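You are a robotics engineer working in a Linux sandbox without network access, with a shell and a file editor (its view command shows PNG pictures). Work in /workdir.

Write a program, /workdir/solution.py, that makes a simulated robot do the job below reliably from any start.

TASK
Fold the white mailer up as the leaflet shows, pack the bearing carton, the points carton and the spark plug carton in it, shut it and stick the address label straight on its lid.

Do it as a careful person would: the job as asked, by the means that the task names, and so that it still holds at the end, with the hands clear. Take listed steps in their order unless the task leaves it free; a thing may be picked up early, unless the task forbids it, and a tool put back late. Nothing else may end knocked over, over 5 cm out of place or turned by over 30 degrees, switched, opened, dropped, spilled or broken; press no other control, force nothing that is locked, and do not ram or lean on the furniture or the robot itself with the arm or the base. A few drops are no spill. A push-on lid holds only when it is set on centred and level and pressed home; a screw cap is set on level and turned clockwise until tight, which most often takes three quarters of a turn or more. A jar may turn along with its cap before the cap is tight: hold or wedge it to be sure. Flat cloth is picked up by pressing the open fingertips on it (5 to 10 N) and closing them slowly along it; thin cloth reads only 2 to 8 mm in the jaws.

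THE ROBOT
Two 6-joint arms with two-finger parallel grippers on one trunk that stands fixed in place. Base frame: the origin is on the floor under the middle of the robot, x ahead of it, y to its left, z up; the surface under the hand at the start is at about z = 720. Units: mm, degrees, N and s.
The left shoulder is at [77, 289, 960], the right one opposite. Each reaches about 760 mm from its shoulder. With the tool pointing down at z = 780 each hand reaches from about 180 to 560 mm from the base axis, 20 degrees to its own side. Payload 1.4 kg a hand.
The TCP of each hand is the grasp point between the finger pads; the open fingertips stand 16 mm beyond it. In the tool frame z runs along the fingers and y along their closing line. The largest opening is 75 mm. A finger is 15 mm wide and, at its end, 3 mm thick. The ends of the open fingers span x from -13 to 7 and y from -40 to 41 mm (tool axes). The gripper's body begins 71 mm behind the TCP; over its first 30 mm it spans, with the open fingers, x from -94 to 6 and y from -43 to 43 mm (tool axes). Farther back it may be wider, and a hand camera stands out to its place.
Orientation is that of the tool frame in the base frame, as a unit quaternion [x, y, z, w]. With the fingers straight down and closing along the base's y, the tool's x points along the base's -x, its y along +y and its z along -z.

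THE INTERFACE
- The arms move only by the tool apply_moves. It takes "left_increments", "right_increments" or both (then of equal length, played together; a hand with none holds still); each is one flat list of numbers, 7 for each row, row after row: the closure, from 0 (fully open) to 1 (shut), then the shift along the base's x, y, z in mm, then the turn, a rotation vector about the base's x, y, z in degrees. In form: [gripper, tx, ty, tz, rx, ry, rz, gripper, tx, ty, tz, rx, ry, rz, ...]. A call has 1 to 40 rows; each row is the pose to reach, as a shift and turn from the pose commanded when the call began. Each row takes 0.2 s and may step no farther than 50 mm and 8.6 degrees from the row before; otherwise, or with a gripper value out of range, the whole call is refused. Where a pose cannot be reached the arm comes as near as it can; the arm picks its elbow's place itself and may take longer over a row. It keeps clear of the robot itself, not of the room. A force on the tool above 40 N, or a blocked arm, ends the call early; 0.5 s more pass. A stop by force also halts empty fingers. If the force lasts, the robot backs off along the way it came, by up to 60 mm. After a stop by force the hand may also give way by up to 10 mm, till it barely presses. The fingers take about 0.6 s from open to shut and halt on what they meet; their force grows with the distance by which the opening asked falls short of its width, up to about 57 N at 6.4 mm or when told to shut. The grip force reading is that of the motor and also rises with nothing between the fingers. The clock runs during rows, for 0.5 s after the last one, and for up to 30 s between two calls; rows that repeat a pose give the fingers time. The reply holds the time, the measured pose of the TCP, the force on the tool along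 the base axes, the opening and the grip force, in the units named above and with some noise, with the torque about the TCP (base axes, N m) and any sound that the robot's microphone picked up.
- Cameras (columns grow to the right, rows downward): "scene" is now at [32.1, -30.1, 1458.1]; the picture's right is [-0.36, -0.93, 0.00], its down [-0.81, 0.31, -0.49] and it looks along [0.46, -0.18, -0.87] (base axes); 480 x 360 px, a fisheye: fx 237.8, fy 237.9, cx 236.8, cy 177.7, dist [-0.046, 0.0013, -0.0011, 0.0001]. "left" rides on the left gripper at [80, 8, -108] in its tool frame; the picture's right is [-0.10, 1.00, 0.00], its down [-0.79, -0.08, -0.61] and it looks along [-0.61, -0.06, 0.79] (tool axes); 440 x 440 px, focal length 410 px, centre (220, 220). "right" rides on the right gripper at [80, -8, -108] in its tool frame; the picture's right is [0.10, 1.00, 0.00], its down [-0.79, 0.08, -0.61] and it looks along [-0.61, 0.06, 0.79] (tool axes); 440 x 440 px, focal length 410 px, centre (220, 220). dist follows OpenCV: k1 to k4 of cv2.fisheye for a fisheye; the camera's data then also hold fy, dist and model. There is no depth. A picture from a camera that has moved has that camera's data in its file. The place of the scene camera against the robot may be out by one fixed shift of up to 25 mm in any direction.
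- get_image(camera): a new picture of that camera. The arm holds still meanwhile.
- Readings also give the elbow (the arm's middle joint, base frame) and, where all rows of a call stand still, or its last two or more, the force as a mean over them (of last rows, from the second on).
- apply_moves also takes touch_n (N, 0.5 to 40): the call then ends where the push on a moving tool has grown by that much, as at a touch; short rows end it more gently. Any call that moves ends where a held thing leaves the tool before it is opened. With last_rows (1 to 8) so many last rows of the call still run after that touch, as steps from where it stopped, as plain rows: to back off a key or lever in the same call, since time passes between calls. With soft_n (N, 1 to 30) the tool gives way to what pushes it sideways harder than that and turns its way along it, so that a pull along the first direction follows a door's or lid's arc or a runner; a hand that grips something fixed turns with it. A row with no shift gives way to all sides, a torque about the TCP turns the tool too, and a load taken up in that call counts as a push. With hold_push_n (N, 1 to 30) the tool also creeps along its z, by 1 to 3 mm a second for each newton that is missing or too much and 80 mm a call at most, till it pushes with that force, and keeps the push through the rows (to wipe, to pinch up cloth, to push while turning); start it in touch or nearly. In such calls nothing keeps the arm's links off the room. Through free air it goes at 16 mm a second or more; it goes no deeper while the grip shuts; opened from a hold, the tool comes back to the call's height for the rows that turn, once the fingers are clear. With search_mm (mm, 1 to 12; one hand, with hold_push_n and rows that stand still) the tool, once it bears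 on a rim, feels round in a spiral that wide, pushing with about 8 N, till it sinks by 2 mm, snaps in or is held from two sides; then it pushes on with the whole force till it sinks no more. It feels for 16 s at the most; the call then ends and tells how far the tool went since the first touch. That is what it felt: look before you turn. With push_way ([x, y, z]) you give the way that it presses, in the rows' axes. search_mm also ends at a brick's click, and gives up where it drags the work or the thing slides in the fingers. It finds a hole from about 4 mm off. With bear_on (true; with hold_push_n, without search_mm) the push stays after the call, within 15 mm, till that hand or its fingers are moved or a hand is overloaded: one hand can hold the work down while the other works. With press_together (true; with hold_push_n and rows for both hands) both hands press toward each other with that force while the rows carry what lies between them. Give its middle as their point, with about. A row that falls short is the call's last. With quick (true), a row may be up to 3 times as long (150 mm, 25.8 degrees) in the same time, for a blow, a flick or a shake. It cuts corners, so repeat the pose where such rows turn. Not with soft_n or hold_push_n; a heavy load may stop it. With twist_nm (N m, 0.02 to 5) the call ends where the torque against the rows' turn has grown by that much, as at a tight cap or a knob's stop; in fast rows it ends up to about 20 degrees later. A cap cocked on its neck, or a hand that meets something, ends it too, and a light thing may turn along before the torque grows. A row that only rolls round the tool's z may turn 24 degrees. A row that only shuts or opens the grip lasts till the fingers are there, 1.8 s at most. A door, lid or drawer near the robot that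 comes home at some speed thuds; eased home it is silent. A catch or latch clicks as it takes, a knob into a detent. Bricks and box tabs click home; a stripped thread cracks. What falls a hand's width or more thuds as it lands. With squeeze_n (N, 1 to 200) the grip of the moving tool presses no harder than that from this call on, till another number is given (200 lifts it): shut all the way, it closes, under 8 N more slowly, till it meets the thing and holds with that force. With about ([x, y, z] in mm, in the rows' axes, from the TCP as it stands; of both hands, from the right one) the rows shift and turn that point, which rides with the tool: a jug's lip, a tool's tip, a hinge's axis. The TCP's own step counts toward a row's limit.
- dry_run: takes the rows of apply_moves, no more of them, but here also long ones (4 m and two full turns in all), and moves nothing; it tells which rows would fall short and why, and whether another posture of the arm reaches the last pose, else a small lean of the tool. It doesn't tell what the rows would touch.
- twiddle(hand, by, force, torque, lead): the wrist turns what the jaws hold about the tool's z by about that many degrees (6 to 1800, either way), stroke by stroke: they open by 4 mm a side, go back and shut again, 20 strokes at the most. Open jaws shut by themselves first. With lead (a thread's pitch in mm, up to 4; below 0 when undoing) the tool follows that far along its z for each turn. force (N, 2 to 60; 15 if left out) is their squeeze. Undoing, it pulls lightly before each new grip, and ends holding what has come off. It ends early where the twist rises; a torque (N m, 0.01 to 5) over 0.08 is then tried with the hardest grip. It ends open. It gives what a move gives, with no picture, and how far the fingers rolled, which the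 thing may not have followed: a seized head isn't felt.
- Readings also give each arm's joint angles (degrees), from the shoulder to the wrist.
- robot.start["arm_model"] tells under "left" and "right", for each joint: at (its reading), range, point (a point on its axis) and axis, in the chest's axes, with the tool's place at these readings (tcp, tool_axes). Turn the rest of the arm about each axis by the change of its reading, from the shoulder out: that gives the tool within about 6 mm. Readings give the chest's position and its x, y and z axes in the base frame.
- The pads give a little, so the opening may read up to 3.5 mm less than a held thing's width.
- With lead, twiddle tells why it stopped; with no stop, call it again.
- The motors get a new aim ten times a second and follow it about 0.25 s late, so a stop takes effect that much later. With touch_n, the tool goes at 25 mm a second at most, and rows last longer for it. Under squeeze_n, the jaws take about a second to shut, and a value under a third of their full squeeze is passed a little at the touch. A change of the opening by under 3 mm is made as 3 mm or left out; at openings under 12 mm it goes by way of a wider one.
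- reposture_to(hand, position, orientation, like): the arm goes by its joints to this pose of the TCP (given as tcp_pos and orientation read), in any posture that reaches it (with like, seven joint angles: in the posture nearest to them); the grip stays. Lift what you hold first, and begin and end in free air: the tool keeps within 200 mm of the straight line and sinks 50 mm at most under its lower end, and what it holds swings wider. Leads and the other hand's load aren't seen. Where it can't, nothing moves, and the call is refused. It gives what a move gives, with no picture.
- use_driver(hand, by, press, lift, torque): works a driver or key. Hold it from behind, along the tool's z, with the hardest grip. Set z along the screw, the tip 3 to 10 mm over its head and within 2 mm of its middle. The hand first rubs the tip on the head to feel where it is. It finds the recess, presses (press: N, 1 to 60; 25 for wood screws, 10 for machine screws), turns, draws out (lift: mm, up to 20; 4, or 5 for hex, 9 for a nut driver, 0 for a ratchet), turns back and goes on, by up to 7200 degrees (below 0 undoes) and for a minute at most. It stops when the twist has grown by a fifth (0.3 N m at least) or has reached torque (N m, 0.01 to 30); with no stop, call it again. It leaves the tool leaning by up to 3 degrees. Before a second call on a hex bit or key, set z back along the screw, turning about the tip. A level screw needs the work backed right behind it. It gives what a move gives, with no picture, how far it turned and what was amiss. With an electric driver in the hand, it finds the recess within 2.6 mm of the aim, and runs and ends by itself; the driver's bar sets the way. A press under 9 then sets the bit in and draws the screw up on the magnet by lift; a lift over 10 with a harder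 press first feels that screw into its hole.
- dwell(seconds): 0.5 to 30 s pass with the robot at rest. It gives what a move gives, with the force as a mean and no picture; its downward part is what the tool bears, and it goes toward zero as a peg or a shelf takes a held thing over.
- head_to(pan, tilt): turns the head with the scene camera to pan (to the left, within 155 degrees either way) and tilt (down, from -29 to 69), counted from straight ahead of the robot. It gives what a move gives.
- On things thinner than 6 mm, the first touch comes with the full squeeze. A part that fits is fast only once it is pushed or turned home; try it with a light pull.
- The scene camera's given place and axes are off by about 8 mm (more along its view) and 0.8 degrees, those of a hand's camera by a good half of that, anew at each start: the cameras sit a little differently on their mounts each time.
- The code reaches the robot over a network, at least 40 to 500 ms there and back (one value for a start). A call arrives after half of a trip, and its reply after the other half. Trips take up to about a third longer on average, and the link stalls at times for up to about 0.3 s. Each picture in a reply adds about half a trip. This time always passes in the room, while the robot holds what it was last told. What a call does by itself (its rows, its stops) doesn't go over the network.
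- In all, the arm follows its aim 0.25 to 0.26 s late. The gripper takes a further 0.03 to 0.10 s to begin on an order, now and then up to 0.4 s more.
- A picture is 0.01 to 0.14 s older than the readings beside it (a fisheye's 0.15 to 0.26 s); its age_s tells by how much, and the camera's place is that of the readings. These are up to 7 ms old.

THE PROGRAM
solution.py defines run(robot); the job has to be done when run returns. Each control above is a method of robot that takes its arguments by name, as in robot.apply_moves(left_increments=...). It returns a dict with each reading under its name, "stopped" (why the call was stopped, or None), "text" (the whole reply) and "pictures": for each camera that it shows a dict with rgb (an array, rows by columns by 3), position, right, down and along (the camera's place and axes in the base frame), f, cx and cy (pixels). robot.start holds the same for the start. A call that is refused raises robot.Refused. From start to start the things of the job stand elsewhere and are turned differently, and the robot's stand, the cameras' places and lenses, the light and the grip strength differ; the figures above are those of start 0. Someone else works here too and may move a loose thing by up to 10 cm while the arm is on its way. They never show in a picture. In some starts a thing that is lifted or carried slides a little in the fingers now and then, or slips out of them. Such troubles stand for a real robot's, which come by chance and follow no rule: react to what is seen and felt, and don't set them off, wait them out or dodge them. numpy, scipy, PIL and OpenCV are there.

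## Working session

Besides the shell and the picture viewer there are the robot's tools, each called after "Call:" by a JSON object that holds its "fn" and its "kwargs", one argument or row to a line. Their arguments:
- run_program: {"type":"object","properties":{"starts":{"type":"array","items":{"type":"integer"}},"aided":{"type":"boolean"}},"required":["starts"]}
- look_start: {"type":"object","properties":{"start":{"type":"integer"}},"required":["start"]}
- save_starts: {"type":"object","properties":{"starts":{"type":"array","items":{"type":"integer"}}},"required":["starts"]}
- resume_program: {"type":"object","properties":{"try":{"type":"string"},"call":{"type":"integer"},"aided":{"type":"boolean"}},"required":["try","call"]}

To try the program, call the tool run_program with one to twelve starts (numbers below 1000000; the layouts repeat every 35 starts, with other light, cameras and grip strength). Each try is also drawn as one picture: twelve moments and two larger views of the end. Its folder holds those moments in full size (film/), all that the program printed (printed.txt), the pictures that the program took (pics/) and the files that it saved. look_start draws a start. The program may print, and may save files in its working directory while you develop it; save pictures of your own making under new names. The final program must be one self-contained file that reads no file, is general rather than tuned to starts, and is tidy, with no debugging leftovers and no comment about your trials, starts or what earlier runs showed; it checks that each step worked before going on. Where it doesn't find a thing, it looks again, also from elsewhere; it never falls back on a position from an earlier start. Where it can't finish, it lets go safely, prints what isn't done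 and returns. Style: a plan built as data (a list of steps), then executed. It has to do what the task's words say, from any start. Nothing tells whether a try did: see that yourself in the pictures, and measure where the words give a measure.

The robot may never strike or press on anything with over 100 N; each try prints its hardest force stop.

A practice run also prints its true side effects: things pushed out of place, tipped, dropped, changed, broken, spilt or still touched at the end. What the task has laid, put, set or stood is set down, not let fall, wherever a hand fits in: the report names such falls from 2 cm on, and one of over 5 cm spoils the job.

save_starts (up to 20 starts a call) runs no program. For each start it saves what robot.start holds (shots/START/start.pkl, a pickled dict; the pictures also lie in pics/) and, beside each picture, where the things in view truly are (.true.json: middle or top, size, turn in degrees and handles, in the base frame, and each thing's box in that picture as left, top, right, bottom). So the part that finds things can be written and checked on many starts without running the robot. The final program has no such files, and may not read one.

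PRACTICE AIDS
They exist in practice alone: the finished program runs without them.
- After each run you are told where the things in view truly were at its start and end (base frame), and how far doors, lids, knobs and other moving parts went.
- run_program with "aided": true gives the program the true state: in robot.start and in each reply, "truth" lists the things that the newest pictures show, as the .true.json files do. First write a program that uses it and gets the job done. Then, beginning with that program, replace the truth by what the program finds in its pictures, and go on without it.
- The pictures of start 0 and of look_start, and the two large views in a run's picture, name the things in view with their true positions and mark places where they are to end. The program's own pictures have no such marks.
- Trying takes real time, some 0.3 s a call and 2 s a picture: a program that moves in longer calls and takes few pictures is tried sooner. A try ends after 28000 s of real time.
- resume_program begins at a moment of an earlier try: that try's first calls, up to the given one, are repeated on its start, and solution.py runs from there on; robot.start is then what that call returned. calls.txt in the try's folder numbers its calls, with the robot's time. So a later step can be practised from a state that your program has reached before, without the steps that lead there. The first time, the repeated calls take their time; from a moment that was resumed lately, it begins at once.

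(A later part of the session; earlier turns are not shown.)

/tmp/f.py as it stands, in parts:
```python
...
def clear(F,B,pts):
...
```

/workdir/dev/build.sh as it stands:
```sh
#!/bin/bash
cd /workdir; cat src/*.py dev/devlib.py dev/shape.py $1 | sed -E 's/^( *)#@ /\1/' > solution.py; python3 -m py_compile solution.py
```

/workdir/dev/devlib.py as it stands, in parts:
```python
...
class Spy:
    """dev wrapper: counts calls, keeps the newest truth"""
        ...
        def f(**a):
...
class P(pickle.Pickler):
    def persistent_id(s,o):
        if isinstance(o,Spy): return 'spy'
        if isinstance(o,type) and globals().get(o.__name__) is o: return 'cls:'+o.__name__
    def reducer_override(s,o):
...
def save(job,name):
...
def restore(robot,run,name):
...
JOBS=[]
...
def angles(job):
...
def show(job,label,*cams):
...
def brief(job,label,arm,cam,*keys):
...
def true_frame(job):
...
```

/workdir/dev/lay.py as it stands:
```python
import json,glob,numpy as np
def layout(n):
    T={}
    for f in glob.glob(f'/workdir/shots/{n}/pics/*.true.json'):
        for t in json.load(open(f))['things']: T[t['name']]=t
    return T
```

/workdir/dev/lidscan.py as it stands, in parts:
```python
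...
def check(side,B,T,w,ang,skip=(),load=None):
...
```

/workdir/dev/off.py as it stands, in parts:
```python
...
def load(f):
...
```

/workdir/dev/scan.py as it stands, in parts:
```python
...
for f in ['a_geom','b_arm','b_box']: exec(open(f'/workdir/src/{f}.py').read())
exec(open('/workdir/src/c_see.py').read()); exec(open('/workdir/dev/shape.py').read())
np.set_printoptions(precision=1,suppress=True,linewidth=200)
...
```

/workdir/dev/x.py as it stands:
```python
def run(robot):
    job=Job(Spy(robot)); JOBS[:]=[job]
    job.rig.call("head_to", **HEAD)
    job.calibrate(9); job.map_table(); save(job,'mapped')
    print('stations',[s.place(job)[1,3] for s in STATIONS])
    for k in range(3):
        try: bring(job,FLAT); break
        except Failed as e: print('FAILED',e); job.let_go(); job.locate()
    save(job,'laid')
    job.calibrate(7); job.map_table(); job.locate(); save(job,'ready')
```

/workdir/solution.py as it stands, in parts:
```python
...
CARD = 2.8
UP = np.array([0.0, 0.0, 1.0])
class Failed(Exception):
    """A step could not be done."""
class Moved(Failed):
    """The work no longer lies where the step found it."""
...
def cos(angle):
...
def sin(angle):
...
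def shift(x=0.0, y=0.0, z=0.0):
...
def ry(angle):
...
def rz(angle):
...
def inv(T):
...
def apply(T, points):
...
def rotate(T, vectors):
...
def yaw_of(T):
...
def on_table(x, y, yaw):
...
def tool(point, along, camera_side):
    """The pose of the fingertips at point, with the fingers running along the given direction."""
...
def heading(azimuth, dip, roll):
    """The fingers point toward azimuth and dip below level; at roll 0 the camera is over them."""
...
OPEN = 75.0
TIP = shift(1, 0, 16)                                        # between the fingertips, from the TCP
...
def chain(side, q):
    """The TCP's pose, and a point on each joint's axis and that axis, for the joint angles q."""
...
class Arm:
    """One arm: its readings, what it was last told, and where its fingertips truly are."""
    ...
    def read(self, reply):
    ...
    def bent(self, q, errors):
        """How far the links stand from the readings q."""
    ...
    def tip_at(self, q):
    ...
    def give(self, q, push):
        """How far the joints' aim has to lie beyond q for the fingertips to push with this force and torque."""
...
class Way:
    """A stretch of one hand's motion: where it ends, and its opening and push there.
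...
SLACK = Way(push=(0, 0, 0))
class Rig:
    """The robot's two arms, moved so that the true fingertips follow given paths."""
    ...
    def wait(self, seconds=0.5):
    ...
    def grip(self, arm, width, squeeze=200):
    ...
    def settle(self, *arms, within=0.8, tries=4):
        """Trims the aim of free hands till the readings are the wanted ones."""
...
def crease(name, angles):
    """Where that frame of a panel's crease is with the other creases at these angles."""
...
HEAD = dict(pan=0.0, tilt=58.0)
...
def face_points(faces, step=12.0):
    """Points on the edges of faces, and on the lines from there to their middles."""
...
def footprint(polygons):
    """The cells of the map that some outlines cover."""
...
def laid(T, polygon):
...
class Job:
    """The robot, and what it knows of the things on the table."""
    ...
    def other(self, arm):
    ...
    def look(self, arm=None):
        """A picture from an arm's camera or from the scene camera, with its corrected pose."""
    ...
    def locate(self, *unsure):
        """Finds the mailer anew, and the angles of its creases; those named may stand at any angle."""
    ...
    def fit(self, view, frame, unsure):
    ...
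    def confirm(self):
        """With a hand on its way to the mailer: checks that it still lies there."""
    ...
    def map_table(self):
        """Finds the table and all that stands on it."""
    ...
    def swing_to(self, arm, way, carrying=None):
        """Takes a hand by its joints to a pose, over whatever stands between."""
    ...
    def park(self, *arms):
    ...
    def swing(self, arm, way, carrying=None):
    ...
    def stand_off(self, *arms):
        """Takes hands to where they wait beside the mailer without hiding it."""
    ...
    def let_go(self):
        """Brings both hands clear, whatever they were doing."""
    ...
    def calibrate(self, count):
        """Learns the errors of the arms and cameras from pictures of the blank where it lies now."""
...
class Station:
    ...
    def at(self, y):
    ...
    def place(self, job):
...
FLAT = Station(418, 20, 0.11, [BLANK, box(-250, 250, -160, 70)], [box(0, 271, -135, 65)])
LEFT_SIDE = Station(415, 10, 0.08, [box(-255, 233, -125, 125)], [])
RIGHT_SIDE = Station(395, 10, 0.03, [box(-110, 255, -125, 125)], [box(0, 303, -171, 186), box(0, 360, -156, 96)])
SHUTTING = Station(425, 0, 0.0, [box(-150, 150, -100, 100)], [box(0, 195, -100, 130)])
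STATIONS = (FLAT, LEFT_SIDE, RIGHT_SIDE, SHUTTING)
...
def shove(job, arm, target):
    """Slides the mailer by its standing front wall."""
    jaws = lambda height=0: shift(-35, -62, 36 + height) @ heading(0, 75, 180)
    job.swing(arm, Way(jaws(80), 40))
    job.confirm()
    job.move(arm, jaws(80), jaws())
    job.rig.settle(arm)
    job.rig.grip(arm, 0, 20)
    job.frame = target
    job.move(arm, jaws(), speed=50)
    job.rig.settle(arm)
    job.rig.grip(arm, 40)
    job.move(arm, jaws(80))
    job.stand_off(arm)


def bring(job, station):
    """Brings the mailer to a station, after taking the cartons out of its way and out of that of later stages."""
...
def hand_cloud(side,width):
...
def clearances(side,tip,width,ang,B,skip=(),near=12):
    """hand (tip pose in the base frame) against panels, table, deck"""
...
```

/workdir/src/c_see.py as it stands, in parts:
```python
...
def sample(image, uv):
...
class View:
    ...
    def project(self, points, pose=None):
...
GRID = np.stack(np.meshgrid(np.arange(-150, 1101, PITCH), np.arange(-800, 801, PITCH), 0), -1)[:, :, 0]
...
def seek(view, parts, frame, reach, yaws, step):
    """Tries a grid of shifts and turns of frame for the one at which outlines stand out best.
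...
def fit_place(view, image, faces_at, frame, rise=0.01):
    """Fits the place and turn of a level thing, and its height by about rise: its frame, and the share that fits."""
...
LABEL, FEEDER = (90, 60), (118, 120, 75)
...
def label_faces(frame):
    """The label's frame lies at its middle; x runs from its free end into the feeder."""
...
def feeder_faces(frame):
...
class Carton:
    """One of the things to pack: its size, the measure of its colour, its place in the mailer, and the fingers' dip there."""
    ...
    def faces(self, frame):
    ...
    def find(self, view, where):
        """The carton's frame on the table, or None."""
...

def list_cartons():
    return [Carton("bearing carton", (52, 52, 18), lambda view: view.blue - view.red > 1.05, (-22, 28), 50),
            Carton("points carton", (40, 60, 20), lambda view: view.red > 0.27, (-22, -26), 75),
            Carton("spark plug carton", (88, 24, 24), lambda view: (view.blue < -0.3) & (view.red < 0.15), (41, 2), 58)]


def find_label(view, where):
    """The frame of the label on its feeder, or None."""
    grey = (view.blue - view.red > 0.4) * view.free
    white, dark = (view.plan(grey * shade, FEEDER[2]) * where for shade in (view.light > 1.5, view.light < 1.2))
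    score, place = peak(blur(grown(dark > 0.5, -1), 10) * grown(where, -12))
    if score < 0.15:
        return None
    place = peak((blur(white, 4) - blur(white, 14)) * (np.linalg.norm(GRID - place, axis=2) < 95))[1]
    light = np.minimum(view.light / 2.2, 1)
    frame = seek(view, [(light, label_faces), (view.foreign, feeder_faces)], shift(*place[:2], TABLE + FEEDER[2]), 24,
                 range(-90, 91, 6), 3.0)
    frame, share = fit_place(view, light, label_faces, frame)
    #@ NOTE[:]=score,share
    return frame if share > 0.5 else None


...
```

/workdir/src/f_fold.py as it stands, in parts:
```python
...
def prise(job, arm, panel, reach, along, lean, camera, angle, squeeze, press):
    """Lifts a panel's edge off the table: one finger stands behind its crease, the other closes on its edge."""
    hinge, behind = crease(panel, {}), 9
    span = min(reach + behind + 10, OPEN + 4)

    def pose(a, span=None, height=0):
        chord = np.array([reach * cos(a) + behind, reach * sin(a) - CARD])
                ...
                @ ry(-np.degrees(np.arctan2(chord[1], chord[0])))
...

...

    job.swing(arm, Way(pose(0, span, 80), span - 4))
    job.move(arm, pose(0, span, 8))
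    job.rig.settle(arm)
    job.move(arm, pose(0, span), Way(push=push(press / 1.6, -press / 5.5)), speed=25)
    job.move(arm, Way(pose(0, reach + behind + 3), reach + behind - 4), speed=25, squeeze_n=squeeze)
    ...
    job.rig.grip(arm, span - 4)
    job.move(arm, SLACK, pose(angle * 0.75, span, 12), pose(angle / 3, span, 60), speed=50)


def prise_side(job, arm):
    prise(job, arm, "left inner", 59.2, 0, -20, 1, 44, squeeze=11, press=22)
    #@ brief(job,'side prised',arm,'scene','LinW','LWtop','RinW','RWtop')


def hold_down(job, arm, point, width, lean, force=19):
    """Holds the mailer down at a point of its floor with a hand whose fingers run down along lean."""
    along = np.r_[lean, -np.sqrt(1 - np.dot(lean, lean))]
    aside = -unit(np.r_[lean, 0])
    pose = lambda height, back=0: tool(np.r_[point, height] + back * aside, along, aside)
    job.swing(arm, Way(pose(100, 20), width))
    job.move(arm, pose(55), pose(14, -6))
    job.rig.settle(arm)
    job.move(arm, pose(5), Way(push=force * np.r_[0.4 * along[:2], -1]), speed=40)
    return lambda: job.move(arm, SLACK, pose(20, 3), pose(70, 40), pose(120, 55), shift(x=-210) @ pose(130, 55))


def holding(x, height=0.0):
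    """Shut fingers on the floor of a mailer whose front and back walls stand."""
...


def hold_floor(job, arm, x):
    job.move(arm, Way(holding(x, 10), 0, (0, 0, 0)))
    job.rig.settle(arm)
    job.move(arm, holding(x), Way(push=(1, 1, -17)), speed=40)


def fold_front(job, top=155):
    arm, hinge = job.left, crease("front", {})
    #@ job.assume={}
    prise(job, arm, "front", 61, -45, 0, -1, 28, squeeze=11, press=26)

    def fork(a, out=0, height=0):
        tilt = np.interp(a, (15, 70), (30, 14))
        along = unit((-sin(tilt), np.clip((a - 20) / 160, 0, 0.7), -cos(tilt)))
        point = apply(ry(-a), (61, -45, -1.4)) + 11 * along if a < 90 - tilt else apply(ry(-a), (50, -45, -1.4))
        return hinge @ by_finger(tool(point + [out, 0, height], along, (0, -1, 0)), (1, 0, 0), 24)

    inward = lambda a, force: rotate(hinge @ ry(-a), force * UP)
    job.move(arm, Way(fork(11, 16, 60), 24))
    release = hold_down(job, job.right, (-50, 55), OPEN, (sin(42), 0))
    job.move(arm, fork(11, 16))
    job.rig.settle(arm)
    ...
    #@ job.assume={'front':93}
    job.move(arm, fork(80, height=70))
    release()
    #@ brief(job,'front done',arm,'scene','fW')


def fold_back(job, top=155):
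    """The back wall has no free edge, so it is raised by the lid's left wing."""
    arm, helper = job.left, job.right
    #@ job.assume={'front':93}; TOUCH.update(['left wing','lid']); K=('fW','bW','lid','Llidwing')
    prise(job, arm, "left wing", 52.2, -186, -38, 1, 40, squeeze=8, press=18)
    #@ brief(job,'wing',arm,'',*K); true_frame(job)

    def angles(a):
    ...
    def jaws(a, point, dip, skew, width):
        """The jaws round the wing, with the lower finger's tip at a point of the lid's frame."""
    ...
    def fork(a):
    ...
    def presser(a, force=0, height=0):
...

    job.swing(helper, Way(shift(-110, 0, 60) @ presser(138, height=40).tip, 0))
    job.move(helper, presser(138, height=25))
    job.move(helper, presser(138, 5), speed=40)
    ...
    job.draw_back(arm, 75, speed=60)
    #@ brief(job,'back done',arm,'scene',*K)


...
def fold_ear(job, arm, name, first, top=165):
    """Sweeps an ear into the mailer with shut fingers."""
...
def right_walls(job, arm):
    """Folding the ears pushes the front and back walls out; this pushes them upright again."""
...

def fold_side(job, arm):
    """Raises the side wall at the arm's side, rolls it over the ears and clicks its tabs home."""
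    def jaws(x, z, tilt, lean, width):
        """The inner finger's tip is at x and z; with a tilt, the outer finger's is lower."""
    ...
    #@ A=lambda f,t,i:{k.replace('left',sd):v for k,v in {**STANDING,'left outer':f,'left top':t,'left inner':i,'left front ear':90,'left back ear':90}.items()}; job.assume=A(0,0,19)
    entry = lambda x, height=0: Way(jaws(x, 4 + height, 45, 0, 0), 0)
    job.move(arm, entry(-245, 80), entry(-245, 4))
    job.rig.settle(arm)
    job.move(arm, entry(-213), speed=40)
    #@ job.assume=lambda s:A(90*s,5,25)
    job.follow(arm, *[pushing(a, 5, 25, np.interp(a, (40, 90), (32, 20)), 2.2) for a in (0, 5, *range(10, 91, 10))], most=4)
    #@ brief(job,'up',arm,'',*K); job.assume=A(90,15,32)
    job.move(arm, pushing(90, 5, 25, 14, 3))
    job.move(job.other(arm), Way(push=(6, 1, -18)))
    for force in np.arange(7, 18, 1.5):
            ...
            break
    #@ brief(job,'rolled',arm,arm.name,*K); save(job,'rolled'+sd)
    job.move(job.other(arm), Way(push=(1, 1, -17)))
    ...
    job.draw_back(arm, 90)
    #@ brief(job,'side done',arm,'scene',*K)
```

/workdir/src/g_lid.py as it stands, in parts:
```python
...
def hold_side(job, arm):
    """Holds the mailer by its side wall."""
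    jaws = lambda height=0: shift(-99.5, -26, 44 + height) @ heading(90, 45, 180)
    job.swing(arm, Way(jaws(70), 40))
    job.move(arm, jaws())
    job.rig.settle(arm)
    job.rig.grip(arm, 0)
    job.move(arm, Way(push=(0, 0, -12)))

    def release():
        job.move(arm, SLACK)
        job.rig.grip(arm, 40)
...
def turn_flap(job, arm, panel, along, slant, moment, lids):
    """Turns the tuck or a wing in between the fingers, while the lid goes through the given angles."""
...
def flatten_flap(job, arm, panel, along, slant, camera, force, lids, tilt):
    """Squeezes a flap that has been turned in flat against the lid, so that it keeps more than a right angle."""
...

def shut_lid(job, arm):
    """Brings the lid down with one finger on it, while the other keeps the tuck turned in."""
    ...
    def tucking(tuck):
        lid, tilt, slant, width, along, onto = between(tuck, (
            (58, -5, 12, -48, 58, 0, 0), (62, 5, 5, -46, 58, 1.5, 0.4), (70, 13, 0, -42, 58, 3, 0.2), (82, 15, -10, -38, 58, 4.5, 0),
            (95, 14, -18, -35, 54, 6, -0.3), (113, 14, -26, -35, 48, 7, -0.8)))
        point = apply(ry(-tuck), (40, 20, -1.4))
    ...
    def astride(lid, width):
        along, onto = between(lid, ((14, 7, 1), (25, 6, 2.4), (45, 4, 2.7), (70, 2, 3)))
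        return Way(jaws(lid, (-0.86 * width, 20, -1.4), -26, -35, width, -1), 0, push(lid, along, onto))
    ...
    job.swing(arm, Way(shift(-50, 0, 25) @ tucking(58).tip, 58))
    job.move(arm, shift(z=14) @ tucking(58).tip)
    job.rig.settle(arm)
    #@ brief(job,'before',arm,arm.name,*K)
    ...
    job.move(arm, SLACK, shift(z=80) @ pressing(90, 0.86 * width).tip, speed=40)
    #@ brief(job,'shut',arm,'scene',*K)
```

```bash
cd /workdir && python3 - <<'E'
s=open('src/c_see.py').read()
a=s.index("def list_cartons():"); b=s.index("def find_label(")
s=s[:a]+'''def is_blue(view):
    return view.blue - view.red > 1.05


def is_red(view):
    return view.red > 0.27


def is_yellow(view):
    return (view.blue < -0.3) & (view.red < 0.15)


def list_cartons():
    return [Carton("bearing carton", (52, 52, 18), is_blue, (-22, 28), 50),
            Carton("points carton", (40, 60, 20), is_red, (-22, -26), 75),
            Carton("spark plug carton", (88, 24, 24), is_yellow, (41, 2), 58)]


'''+s[b:]
open('src/c_see.py','w').write(s)
s=open('dev/devlib.py').read()
s=s.replace("if isinstance(o,type) and globals().get(o.__name__) is o","if isinstance(o,(type,type(_arm))) and globals().get(o.__name__) is o")
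open('dev/devlib.py','w').write(s)

s=open('src/f_fold.py').read()
s=s.replace('''    job.swing(arm, Way(pose(0, span, 80), span - 4))
    job.move(arm, pose(0, span, 8))
''','''    job.swing(arm, Way(pose(0, span, 80), span - 4))
    job.confirm()
    job.move(arm, pose(0, span, 8))
''')
s=s.replace('''pose(angle / 3, span, 60), speed=50)
''','''pose(angle / 3, span, 60), speed=50)
    job.stand_off(arm)
''')
a=s.index("def prise_side("); b=s.index("def hold_down(")
s=s[:a]+'''def prise_side(job, arm):
    prise(job, arm, "left inner", 59.2, 0, -20, 1, 44, squeeze=11, press=22)


def prise_front(job, arm):
    prise(job, arm, "front", 61, -45, 0, -1, 28, squeeze=11, press=26)


def prise_wing(job, arm):
    prise(job, arm, "left wing", 52.2, -186, -38, 1, 40, squeeze=8, press=18)


'''+s[b:]
s=s.replace('''    job.swing(arm, Way(pose(100, 20), width))
    job.move(arm, pose(55), pose(14, -6))
    job.rig.settle(arm)
    job.move(arm, pose(5), Way(push=force * np.r_[0.4 * along[:2], -1]), speed=40)
    return lambda: job.move(arm, SLACK, pose(20, 3), pose(70, 40), pose(120, 55), shift(x=-210) @ pose(130, 55))
''','''    job.swing(arm, Way(pose(100, 20), width))
    job.move(arm, pose(55), pose(14, -6))
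    job.rig.settle(arm)
    job.move(arm, pose(5), Way(push=force * np.r_[0.4 * along[:2], -1]), speed=40)
    job.confirm()
    return lambda: job.move(arm, SLACK, pose(20, 3), pose(70, 40), pose(120, 55), shift(x=-210) @ pose(130, 55))
''')
a=s.index("def holding("); b=s.index("    def fork(a, out=0")
s=s[:a]+'''def hold_floor(job, arm, x):
    """Holds a mailer whose front and back walls stand down by its floor, with shut fingers."""
    pose = lambda height=0: shift(x, 0, 3 + height) @ heading(60, 57, 150)
    job.swing(arm, Way(pose(10) @ shift(z=-130), 0))
    job.confirm()
    job.move(arm, pose(10) @ shift(z=-130), pose(10))
    job.rig.settle(arm)
    job.move(arm, pose(), Way(push=(1, 1, -17)), speed=40)
    job.confirm()
    return lambda: job.move(arm, SLACK, pose(10), pose(10) @ shift(z=-130))


def fold_front(job, arm, top=155):
    hinge = crease("front", {})

'''+s[b:]
s=s.replace('''    job.move(arm, Way(fork(11, 16, 60), 24))
    release = hold_down(job, job.right, (-50, 55), OPEN, (sin(42), 0))
''','''    release = hold_down(job, job.other(arm), (-50, 55), OPEN, (sin(42), 0))
    job.swing(arm, Way(fork(11, 16, 60), 24))
''')
s=s.replace('''    release()
    #@ brief(job,'front done',arm,'scene','fW')
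''','''    release()
    job.stand_off(*job.arms)
''')
s=s.replace('''def fold_back(job, top=155):''','''def fold_back(job, arm, top=155):''').replace('''    arm, helper = job.left, job.right
''','''    helper = job.other(arm)
''').replace('''    prise(job, arm, "left wing", 52.2, -186, -38, 1, 40, squeeze=8, press=18)
    #@ brief(job,'wing',arm,'',*K); true_frame(job)
''','')
s=s.replace('''    #@ brief(job,'back done',arm,'scene',*K)
''','''    job.angles.update(back=92, lid=0)
    job.stand_off(*job.arms)
''')
s=s.replace('''    job.swing(helper, Way(shift(-110, 0, 60) @ presser(138, height=40).tip, 0))
''','''    job.angles.update(angles(138))
    job.swing(helper, Way(shift(-110, 0, 60) @ presser(138, height=40).tip, 0))
''')
s=s.replace('''    job.move(arm, fork(80, height=70))
''','''    job.move(arm, fork(80, height=70))
    job.angles["front"] = 93
''')
s=s.replace('''def fold_side(job, arm):
    """Raises''','''def fold_ears(job, arm):
    #@ job.assume=dict(job.angles)
    release = hold_floor(job, job.other(arm), -12)
    job.swing(arm, Way(shift(-220, 55, 140) @ heading(10, 45, 70), 0))
    fold_ear(job, arm, "left back ear", -38)
    fold_ear(job, arm, "left front ear", -65)
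    job.angles.update({arm.name + " front ear": 92, arm.name + " back ear": 92})
    release()
    job.stand_off(*job.arms)


def fold_side(job, arm):
    """Raises''')
s=s.replace('''    entry = lambda x, height=0: Way(jaws(x, 4 + height, 45, 0, 0), 0)
    job.move(arm, entry(-245, 80), entry(-245, 4))
''','''    entry = lambda x, height=0: Way(jaws(x, 4 + height, 45, 0, 0), 0)
    first = job.angles.get(job.other(arm).name + " outer", 0) < 45
    release = hold_floor(job, job.other(arm), -40 if first else -14)
    if first:
        job.swing(arm, Way(shift(-130, -120, 120) @ heading(20, 50, 45), 0))
        right_walls(job, arm)
    job.swing(arm, entry(-245, 80))
    job.move(arm, entry(-245, 4))
''')
s=s.replace('''    #@ brief(job,'side done',arm,'scene',*K)
''','''    job.angles.update({arm.name + " outer": 90, arm.name + " top": 80, arm.name + " inner": 100})
    #@ job.assume=None
    release()
    job.stand_off(*job.arms)
''').replace("; save(job,'rolled'+sd)","")
open('src/f_fold.py','w').write(s)

s=open('src/g_lid.py').read()
s=s.replace('''    job.swing(arm, Way(jaws(70), 40))
    job.move(arm, jaws())
''','''    job.swing(arm, Way(jaws(70), 40))
    job.confirm()
    job.move(arm, jaws(70), jaws())
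''').replace('''    job.move(arm, Way(push=(0, 0, -12)))

    def release''','''    job.move(arm, Way(push=(0, 0, -12)))
    job.confirm()

    def release''')
s=s.replace('''def shut_lid(job, arm):''','''def fold_wing(job, arm):
    #@ job.assume={**job.angles}; TOUCH.update([a+b for a in ('left ','right ') for b in ('outer','inner','top','front ear')])
    release = hold_side(job, job.other(arm))
    turn_flap(job, arm, "left wing", -205, 33, 160, (0, 0))
    job.angles[arm.name + " wing"] = 65
    flatten_flap(job, arm, "left wing", -190, 35, -1, 4.5, (0, 0), 0)
    job.angles[arm.name + " wing"] = 103
    job.stand_off(arm)
    release()
    job.stand_off(job.other(arm))


def fold_tuck(job, arm):
    #@ job.assume={**job.angles}
    release = hold_side(job, job.other(arm))
    turn_flap(job, arm, "tuck", 65, -14, 280, (15, -28))
    job.angles["tuck"] = 58
    job.stand_off(arm)
    release()
    job.stand_off(job.other(arm))


def shut_lid(job, arm):''')
s=s.replace('''    job.move(arm, shift(z=14) @ tucking(58).tip)
''','''    job.confirm()
    job.move(arm, shift(z=14) @ tucking(58).tip)
''').replace('''    #@ brief(job,'shut',arm,'scene',*K)
''','''    job.angles.update(lid=90, tuck=90)
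    job.stand_off(arm)
''')
s=s.replace("(82, 15, -10, -38, 58, 4.5, 0),","(82, 15, -10, -38, 58, 4.3, 0),").replace("(95, 14, -18, -35, 54, 6, -0.3), (113, 14, -26, -35, 48, 7, -0.8)","(95, 14, -18, -35, 54, 5.5, -0.3), (113, 14, -26, -35, 48, 6.3, -0.8)")
s=s.replace("((14, 7, 1), (25, 6, 2.4), (45, 4, 2.7), (70, 2, 3))","((14, 6, 1), (25, 4.5, 2.4), (45, 2.5, 2.7), (70, 1.2, 3))")
open('src/g_lid.py','w').write(s)
E
cat > src/h_label.py <<'E'
# ---------------------------------------------------------------- the label

PINCHED = 14.0                  # the length of the label's free end that is taken between the fingers
LID = 61.5                      # the height of the shut lid
PEEL = ((3, 12, 4), (8, 25, 10), (16, 38, 15), (20, 52, 15), (15, 70, 15), (0, 90, 10))      # ahead, up, more dip
LABEL_PLACE = (17, 0)


def at_label(dip, slant):
    """Jaws over and under a strip that runs along x and dips; they point along it, but for slant."""
    return ry(dip) @ tool((0, 0, 0), (cos(slant), sin(slant), 0), (0, -1, 0))


def laying(job, slant, angle, height=0):
    """The pose at which the label's far end lies on the lid and the rest of it rises at an angle."""
    free = LABEL[0] - PINCHED - 4
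    far_end = job.frame @ shift(LABEL_PLACE[0], LABEL_PLACE[1] + LABEL[0] / 2, LID) @ rz(90)
    return far_end @ shift(-free * cos(angle), 0, free * sin(angle) + height) @ at_label(28, slant)


def peel_label(job, arm):
    """Takes the label by its free end and peels it off the feeder. Gives the slant of the fingers on it."""
    def path(label, dip, slant):
        pose = lambda x, z, more=0: label @ shift(PINCHED - LABEL[0] / 2 + x, 0, z) @ at_label(dip + more, slant)
        return [pose(-42, 30), pose(-22, 3), pose(0, 0)] + [pose(*step) for step in PEEL]

    def merit(dip, slant):
        room = arm.room(*path(job.label, dip, slant), laying(job, slant, 5), laying(job, slant, 38, 30))
        return min(room, 5) - (dip - 30) / 8 - abs(slant - 5) / 20

    job.label = job.find(find_label, "label")
    dip, slant = max(product(range(30, 56, 5), range(-15, 56, 10)), key=lambda choice: merit(*choice))
    job.swing_to(arm, Way(path(job.label, dip, slant)[0], OPEN))
    job.rig.settle(arm)
    view = job.look(arm)
    light = np.minimum(view.light / 2.2, 1)
    seen = max((fit_place(view, light, label_faces, seek(view, [(light, label_faces)], shift(z=z) @ job.label, 14, (-4, 0, 4), 2.0), 6.0)
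                for z in (-6, 0, 6)), key=lambda fit: fit[1])
    #@ print('   label',dip,slant,(seen[0]-job.label)[:3,3],round(yaw_of(seen[0])-yaw_of(job.label),1),round(seen[1],2))
    if seen[1] < 0.6:
        raise Moved("the label isn't where it was")
    _, before, grasp, *peel = path(seen[0], dip, slant)
    job.rig.move({arm: [Way(before, 26)]}, 60)
    job.rig.settle(arm)
    job.rig.move({arm: [grasp]}, 30)
    job.rig.settle(arm)
    #@ brief(job,'at label',arm,arm.name)
    job.rig.grip(arm, 0)
    job.rig.wait(1)
    job.rig.move({arm: peel}, 30)
    #@ brief(job,'peeled',arm,arm.name)
    return slant


def stick_label(job, arm):
    """Lays the label on the lid from its far end on; the other hand presses it down."""
    helper = job.other(arm)
    dab = lambda y, height=0: shift(LABEL_PLACE[0], LABEL_PLACE[1] + y, LID + height) @ heading(-15, 58, 180)
    slant = peel_label(job, arm)
    job.locate()
    job.swing_to(arm, laying(job, slant, 38, 55))
    job.confirm()
    job.rig.move({arm: [laying(job, slant, 38, 55), laying(job, slant, 38, 12)]})
    job.rig.settle(arm, within=0.5)
    #@ brief(job,'above',arm,arm.name)
    for angle in (38, 30, 20, 10, 5):
        job.rig.move({arm: [laying(job, slant, angle)]}, 30)
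        job.rig.settle(arm, tries=2)
    job.swing(helper, Way(shift(-135, 10, 25) @ dab(24), 0))
    job.move(helper, dab(24, 20), dab(24, 6))
    job.rig.settle(helper)
    job.move(helper, dab(24), Way(push=(0, 0, -7)), speed=30)
    #@ brief(job,'pressed',helper,helper.name)
    job.rig.grip(arm, 6)
    job.rig.move({arm: [shift(*rotate(job.frame, (0, -back, up))) @ laying(job, slant, 5) for back, up in ((15, 5), (35, 15))]}, 20)
    job.rig.move({arm: [shift(z=50) @ arm.wanted]})
    job.stand_off(arm)
    for y in (36, 18, 0, -18, -36):
        for width in (0, 40):
            pose = lambda height: shift(LABEL_PLACE[0], LABEL_PLACE[1] + y, LID + height) @ heading(90, 80, 180)
            job.move(helper, SLACK, shift(z=14) @ inv(job.frame) @ helper.wanted)
            job.move(helper, Way(pose(14), width), pose(2), Way(push=(0, 0, -7)), speed=60)
    job.move(helper, SLACK, pose(60))
    job.stand_off(helper)


def label_is_on(job, arm):
    """Whether the label's print is seen on the lid, and lies straight."""
    job.swing(arm, Way(shift(-20, -10, LID + 80) @ heading(90, 105, 180), OPEN))
    view = job.look(arm)
    job.stand_off(arm)
    x, y = np.meshgrid(np.arange(-75, 75, 0.5), np.arange(-52, 52, 0.5))
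    uv = view.project(apply(job.frame, np.stack([x, y, 0 * x + LID], -1)))
    light = sample(view.light, uv)
    ink = (light < 0.65 * np.median(light)) & (sample(view.free, uv) > 0.99)
    if ink.sum() < 400:
        return False
    lines = lambda a: np.square(np.histogram(y[ink] * cos(a) - x[ink] * sin(a), np.arange(-90, 90, 0.7))[0]).sum()
    skew = max(np.arange(-45, 45, 0.5), key=lines)
    #@ print('   ink',ink.sum(),skew,x[ink].mean(),y[ink].mean())
    return abs(skew) < 8


E
cat > src/k_plan.py <<'E'
# ---------------------------------------------------------------- the plan

class Step:
    """One step of the job: what to do, and how to tell that it worked.

    bends gives, for each crease that the step moves, its usual angle afterwards, and the least and most allowed.
    """

    def __init__(self, title, action, *arguments, bends=None, check=None, at=None, tries=3):
        self.title, self.action, self.arguments = title, action, arguments
        self.bends, self.check, self.at, self.tries = bends or {}, check, at, tries

    def do(self, job):
        if self.at:
            job.locate()
            bring(job, self.at)
        self.action(job, *self.arguments)
        job.angles.update({name: usual for name, (usual, *_) in self.bends.items()})
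        if self.bends:
            job.locate(*self.bends)
        for name, (_, *limits) in self.bends.items():
            if limits and not limits[0] <= job.angles[name] <= limits[1]:
                raise Failed("the %s stands at %.0f degrees" % (name, job.angles[name]))
        if self.check and not self.check(job, *self.arguments):
            raise Failed("it isn't seen to be done")


def get_ready(job):
    job.rig.call("head_to", **HEAD)
    job.calibrate(9)
    job.map_table()


def look_again(job):
    job.calibrate(7)
    job.map_table()


def side_steps(arm, station):
    side = arm.name
    return [Step("fold the %s ears in" % side, fold_ears, arm, at=station,
                 bends={side + " front ear": (92, 40, 160), side + " back ear": (92, 40, 160)}),
            Step("roll the %s wall over" % side, fold_side, arm, at=station,
                 bends={side + " outer": (90, 80, 100), side + " top": (80,), side + " inner": (100, 60, 160)})]


def make_plan(job):
    left, right = job.arms
    return [
        Step("find the things", get_ready),
        Step("lay the mailer ready", look_again, at=FLAT),
        Step("lift the right wall's edge", prise_side, right, at=FLAT, bends={"right inner": (19, 9, 50)}),
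        Step("lift the left wall's edge", prise_side, left, at=FLAT, bends={"left inner": (19, 9, 50)}),
        Step("lift the front wall's edge", prise_front, left, at=FLAT, bends={"front": (11, 5, 50)}),
        Step("fold the front wall up", fold_front, left,
             bends={"front": (93, 75, 112), "left front ear": (-40,), "right front ear": (-40,)}),
        Step("lift the left wing's edge", prise_wing, left, bends={"left wing": (14, 6, 40)}),
        Step("fold the back wall up", fold_back, left,
             bends={"back": (92, 75, 112), "lid": (0,), "left wing": (5,), "left back ear": (-14,), "right back ear": (-14,)}),
        *side_steps(left, LEFT_SIDE),
        *side_steps(right, RIGHT_SIDE),
        *[Step("pack the " + carton.name, pack, carton, at=SHUTTING, check=is_packed, tries=5) for carton in job.cartons],
        Step("fold the left wing in", fold_wing, left, at=SHUTTING, bends={"left wing": (103, 85, 160)}),
        Step("fold the right wing in", fold_wing, right, at=SHUTTING, bends={"right wing": (103, 85, 160)}),
        Step("fold the tuck in", fold_tuck, right, bends={"lid": (-5,), "tuck": (58, 35, 110)}),
        Step("shut the lid", shut_lid, right, bends={"lid": (90, 82, 100), "tuck": (90, 70, 160)}),
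        Step("stick the label on", stick_label, right, check=label_is_on)]


def carry_out(job, step):
    for _ in range(step.tries):
        try:
            step.do(job)
            return True
        except (Failed, job.rig.robot.Refused) as trouble:
            print("Trouble as I tried to %s: %s." % (step.title, trouble))
            #@ if STRICT and not isinstance(trouble,Moved): return False
            job.let_go()
    return False


def run(robot):
    job = Job(robot)
    plan = make_plan(job)
    for number, step in enumerate(plan):
        if not carry_out(job, step):
            print("Not done: " + "; ".join(step.title for step in plan[number:]) + ".")
            return
    job.park()
    print("The mailer is folded, packed, shut and labelled.")
E
cat >> dev/devlib.py <<'E'
STRICT=True
def play(robot,first=0,last=99,source=None):
    """dev driver: steps first..last, a checkpoint after each"""
    job=restore(robot,*source) if source else Job(Spy(robot)); JOBS[:]=[job]; job.assume={}
    for k,step in list(enumerate(make_plan(job)))[first:last+1]:
        print('==',k,step.title,'t=%.0f'%job.rig.robot.last.get('t',0)); LEANS.clear(); job.assume=dict(job.angles)
        ok=carry_out(job,step)
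        if LEANS: print('   lean',max(LEANS,key=lambda l:l[1]))
        if not ok: print('GAVE UP',step.title); show(job,'failed','scene','left','right'); return job
        save(job,'s%d'%k)
    return job
E
cat > dev/mock.py <<'E'
"""offline run of the plan with an ideal robot and ideal sight: mock.py layouts [first last] ; V=1 for clearances"""
import sys,os,time,numpy as np
sys.path.insert(0,'/workdir/dev'); os.makedirs('/tmp/mock',exist_ok=True); os.chdir('/tmp/mock')
from lay import layout
G={'__name__':'sol'}; exec(compile(open('/workdir/solution.py').read(),'solution.py','exec'),G); globals().update({k:v for k,v in G.items() if not k.startswith('__')})
G['MOCK']=True; V=int(os.environ.get('V',0))
def call(s,control,**a):
    for arm in s.arms: arm.q=arm.goal.copy(); arm.opening=arm.width
    s.heard+='click'; return {'stopped':None}
Rig.call=call; Rig.wait=lambda s,seconds=0:None; Rig.settle=lambda s,*a,**k:None
G['brief']=G['show']=G['save']=G['check_held']=G['log_view']=lambda *a:None
Job.look=lambda s,arm=None:type('V',(),dict(foreign=None,light=0))(); Job.locate=lambda s,*a:None; Job.calibrate=lambda s,n:None; Job.map_table=lambda s:None
Job.find=lambda s,finder,what:s.label if what=='label' else finder.__self__.frame
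Carton.find=lambda s,v,w:s.frame; Carton.note=0; G['fit_place']=lambda v,i,f,frame,rise=0:(frame,1); G['seek']=lambda v,p,f,*a:f; G['is_packed']=G['label_is_on']=lambda *a:True
def links(side,q):
    P=chain(side,q)[1]
    return np.vstack([np.linspace(P[2],P[3],16),np.linspace(P[3],P[4],5)])
def cloud(side,q,w,fingers):
    p,n=hand_cloud(side,w); keep=np.ones(len(p),bool) if fingers else ~np.isin(n,('f1','f2'))
    return apply(chain(side,q)[0],p[keep]),n[keep]
def hgap(qa,wa,qb,wb,fingers):
    if np.linalg.norm((chain(1,qa)[0]-chain(-1,qb)[0])[:3,3])>480: return 999,''
    a,na=cloud(1,qa,wa,fingers); b,nb=cloud(-1,qb,wb,fingers); la,lb=links(1,qa),links(-1,qb); ta,tb=cKDTree(a),cKDTree(b)
    d,i=ta.query(b,distance_upper_bound=120); j=d.argmin(); out=[(d[j],na[min(i[j],len(a)-1)]+'/'+nb[j])]
    d,i=ta.query(lb); out.append((d.min()-35,na[i[d.argmin()]]+'/link')); d,i=tb.query(la); out.append((d.min()-35,'link/'+nb[i[d.argmin()]]))
    out.append((cKDTree(la).query(lb)[0].min()-70,'link/link'))
    return min(out)
_send=Rig.send; _move=G['_rmove']
def move(s,paths,speed=120.0,**o):
    before={arm:(arm.goal,arm.aim,arm.width) for arm in s.arms}; sent={}; n0=len(LEANS); trace={arm:[] for arm in s.arms}; give=Arm.give
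    def g(arm,q,f):
        if sys._getframe(1).f_code.co_name=='move': trace[arm].append(q)
        return give(arm,q,f)
    Arm.give=g; Rig.send=lambda s,aims,**o:sent.update(aims)
    try: _move(s,paths,speed,**o)
    finally: Arm.give=give; Rig.send=_send
    n=max(map(len,sent.values())); job=JOBS[0]; notes={}; gc=gw=(999,'')
    things=[(c.name[:5],cKDTree(face_points(c.faces(c.frame),5))) for c in job.cartons]+[('feeder',cKDTree(face_points(feeder_faces(job.label),6)))]
    for k in sorted(set(range(0,n,max(1,n//6)))|{n-1}) if V else ():
        st=[(trace[a][k],*sent[a][k]) if a in sent else before[a] for a in s.arms]
        true=[x[0]+a.bent(x[0],a.errors) for a,x in zip(s.arms,st)]
        gc=min(gc,hgap(st[0][1],st[0][2],st[1][1],st[1][2],False)); gw=min(gw,hgap(true[0],st[0][2],true[1],st[1][2],True))
        for a,x in zip(s.arms,st):
            if a not in sent: continue
            dq=np.abs(x[1]-x[0]).max()
            if dq>11: notes[a.name[0]+' LOAD']=min(notes.get(a.name[0]+' LOAD',(99,)),(-dq,''))
            p=apply(a.tip_at(x[0])@inv(TIP),hand_cloud(a.side,x[2])[0][::3])
            for nm,tree in things:
                d=tree.query(p,distance_upper_bound=9)[0].min()
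                if d<8 and not any(f.name in('pick','set_down','pack','move_aside') and getattr(sys._getframe(i).f_locals.get('carton'),'name','')[:5]==nm for i,f in enumerate(__import__('traceback').extract_stack()[::-1])): notes[a.name[0]+' '+nm]=min(notes.get(a.name[0]+' '+nm,(99,)),(d,''))
            ang=getattr(job,'assume',None)
            if ang is not None and V>1:
                for c in clearances(a.side,a.tip_at(x[0]),x[2],ang((k+1)/n) if callable(ang) else ang,job.frame,near=6):
                    key,_,v=c.partition('='); key,_,at=key.partition('@'); key=a.name[0]+' '+key
                    if 'ROOM' not in key: notes[key]=min(notes.get(key,(99,)),(float(v.split()[0]) if v else 0,at))
    for a in sent: a.aim,a.width=sent[a][-1]
    call(s,'')
    t=' '.join(['cmd %.0f %s'%gc]*int(gc[0]<40)+['true %.0f %s'%gw]*int(gw[0]<15)+['[%s%s %.0f]'%(k,'@'+v[1] if v[1] else '',v[0]) for k,v in notes.items()])
    lean=max(LEANS[n0:],key=lambda l:l[1],default=('',0))
    if lean[1]>(5 if V else 10): t+=' lean %s %.0f'%lean
    if t: print('    %s:'%'/'.join('%s%d'%(f.name[:9],f.lineno) for f in __import__('traceback').extract_stack()[-4:] if f.filename=='solution.py' and f.name not in ('move','follow','swing','draw_back','swing_to')),t)
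Rig.follow=lambda s,paths,most=6,speed=80,**o:move(s,paths,speed,**o)
Rig.move=move
_drag=drag; _shove=shove
def drag(job,T): print('    drag',T[:2,3].round(),round(yaw_of(T))); _drag(job,T)
def shove(job,a,T): print('    shove',a.name,T[:2,3].round(),round(yaw_of(T))); _shove(job,a,T)
G['drag']=drag; G['shove']=shove
first,last=map(int,sys.argv[2:4]) if len(sys.argv)>3 else (0,99)
for n in eval('['+sys.argv[1]+']'):
    class R: start=pickle.load(open(f'/workdir/shots/{n}/start.pkl','rb')); Refused=KeyError
    job=Job(Spy(R())); JOBS[:]=[job]; T=layout(n); t0=time.time()
    fr=lambda name,d,turn=0:on_table(*T[name]['centre'][:2],T[name]['yaw']+turn) if name in T else on_table(*d)
    job.frame=fr('white mailer',None); job.label=shift(z=75)@fr('address label',(560,-330,0),90)
    for c,d,turn in zip(job.cartons,((585,336,10),(520,-200,0),(600,420,0)),(0,90,0)): c.frame=fr(c.name,d,turn)
    edge=min([300]+[c.frame[0,3]-38 for c in job.cartons]+[job.frame[0,3]-110])
    job.table=(GRID[...,0]>edge)&(GRID[...,0]<1000)&(np.abs(GRID[...,1]-job.frame[1,3])<600)
    job.clutter=footprint(laid(*f) for f in feeder_faces(job.label)+label_faces(job.label))|(GRID[...,0]>750)&(np.abs(GRID[...,1]-job.frame[1,3])<300)
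    job.park(); print('#### layout',n,[round(s.place(job)[1,3]) for s in STATIONS])
    for k,step in enumerate(make_plan(job)):
        if k>last: break
        job.assume=dict(job.angles)
        if k<first:
            if step.at: job.frame=step.at.place(job)
            if k==1:
                for c,p in zip(job.cartons,((500,480,20),(340,-420,-20),(370,480,20))): c.frame=on_table(*p)
            if step.action is pack: step.arguments[0].frame=job.frame@shift(*step.arguments[0].slot,CARD)@rz(90)
            job.angles.update({m:u[0] for m,u in step.bends.items()}); continue
        if V: print('  ==',k,step.title)
        try: step.do(job)
        except Failed as e: print('  FAILED',k,step.title,e,[(f.name,f.lineno) for f in __import__('traceback').extract_tb(e.__traceback__)][2:-1]); job.assume=None; job.let_go(); job.angles.update({m:u[0] for m,u in step.bends.items()})
    print('   %.0f s'%(time.time()-t0))
E
echo 'def run(robot): play(robot,0,1)' > dev/x.py; dev/build.sh dev/x.py; V=2 python3 dev/mock.py 18 2>&1 | cut -c1-230
```

```text
Still running in the background as job /tmp/bash_jobs.1000/c4478434299c (pid 8826).
```

```bash
cd /workdir; kill -- -$(cat /tmp/bash_jobs.1000/c4478434299c/pid); timeout -s INT 60 python3 -u dev/mock.py 18 2>&1 | cut -c1-200 | tail -32
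```

```text
    bring(job, self.at)
    ~~~~~^^^^^^^^^^^^^^
  File "solution.py", line 1340, in bring
    if clear_cartons(job, footprint(swept)):
       ~~~~~~~~~~~~~^^^^^^^^^^^^^^^^^^^^^^^
  File "solution.py", line 1456, in clear_cartons
    move_aside(job, carton, swept)
    ~~~~~~~~~~^^^^^^^^^^^^^^^^^^^^
  File "solution.py", line 1431, in move_aside
    reach = reach_of(job, arm, carton.frame @ grasp, width, obstacles) if width < 65 else 0
            ~~~~~~~~^^^^^^^^^^^^^^^^^^^^^^^^^^^^^^^^^^^^^^^^^^^^^^^^^^
  File "solution.py", line 1363, in reach_of
    return min(room, *(job.clearance(arm, arm.exact(T)[0], min(width + 24, OPEN), obstacles) for T in (raised, raised @ shift(z=-60))))
  File "solution.py", line 1363, in <genexpr>
    return min(room, *(job.clearance(arm, arm.exact(T)[0], min(width + 24, OPEN), obstacles) for T in (raised, raised @ shift(z=-60))))
                       ~~~~~~~~~~~~~^^^^^^^^^^^^^^^^^^^^^^^^^^^^^^^^^^^^^^^^^^^^^^^^^^^^^^^^
  File "solution.py", line 1094, in clearance
    middles, radii = arm.body(q, width)
                     ~~~~~~~~^^^^^^^^^^
  File "solution.py", line 300, in body
    T, points, axes = chain(self.side, q + self.bent(q, self.errors))
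                      ~~~~~^^^^^^^^^^^^^^^^^^^^^^^^^^^^^^^^^^^^^^^^^^
  File "solution.py", line 180, in chain
    T = T @ link @ turn(axis, sign * angle)
                   ~~~~^^^^^^^^^^^^^^^^^^^^
  File "solution.py", line 57, in turn
    T[i, i] = T[j, j] = cos(angle)
                        ~~~^^^^^^^
  File "solution.py", line 41, in cos
    return np.cos(np.radians(angle))
           ~~~~~~^^^^^^^^^^^^^^^^^^^
KeyboardInterrupt
```

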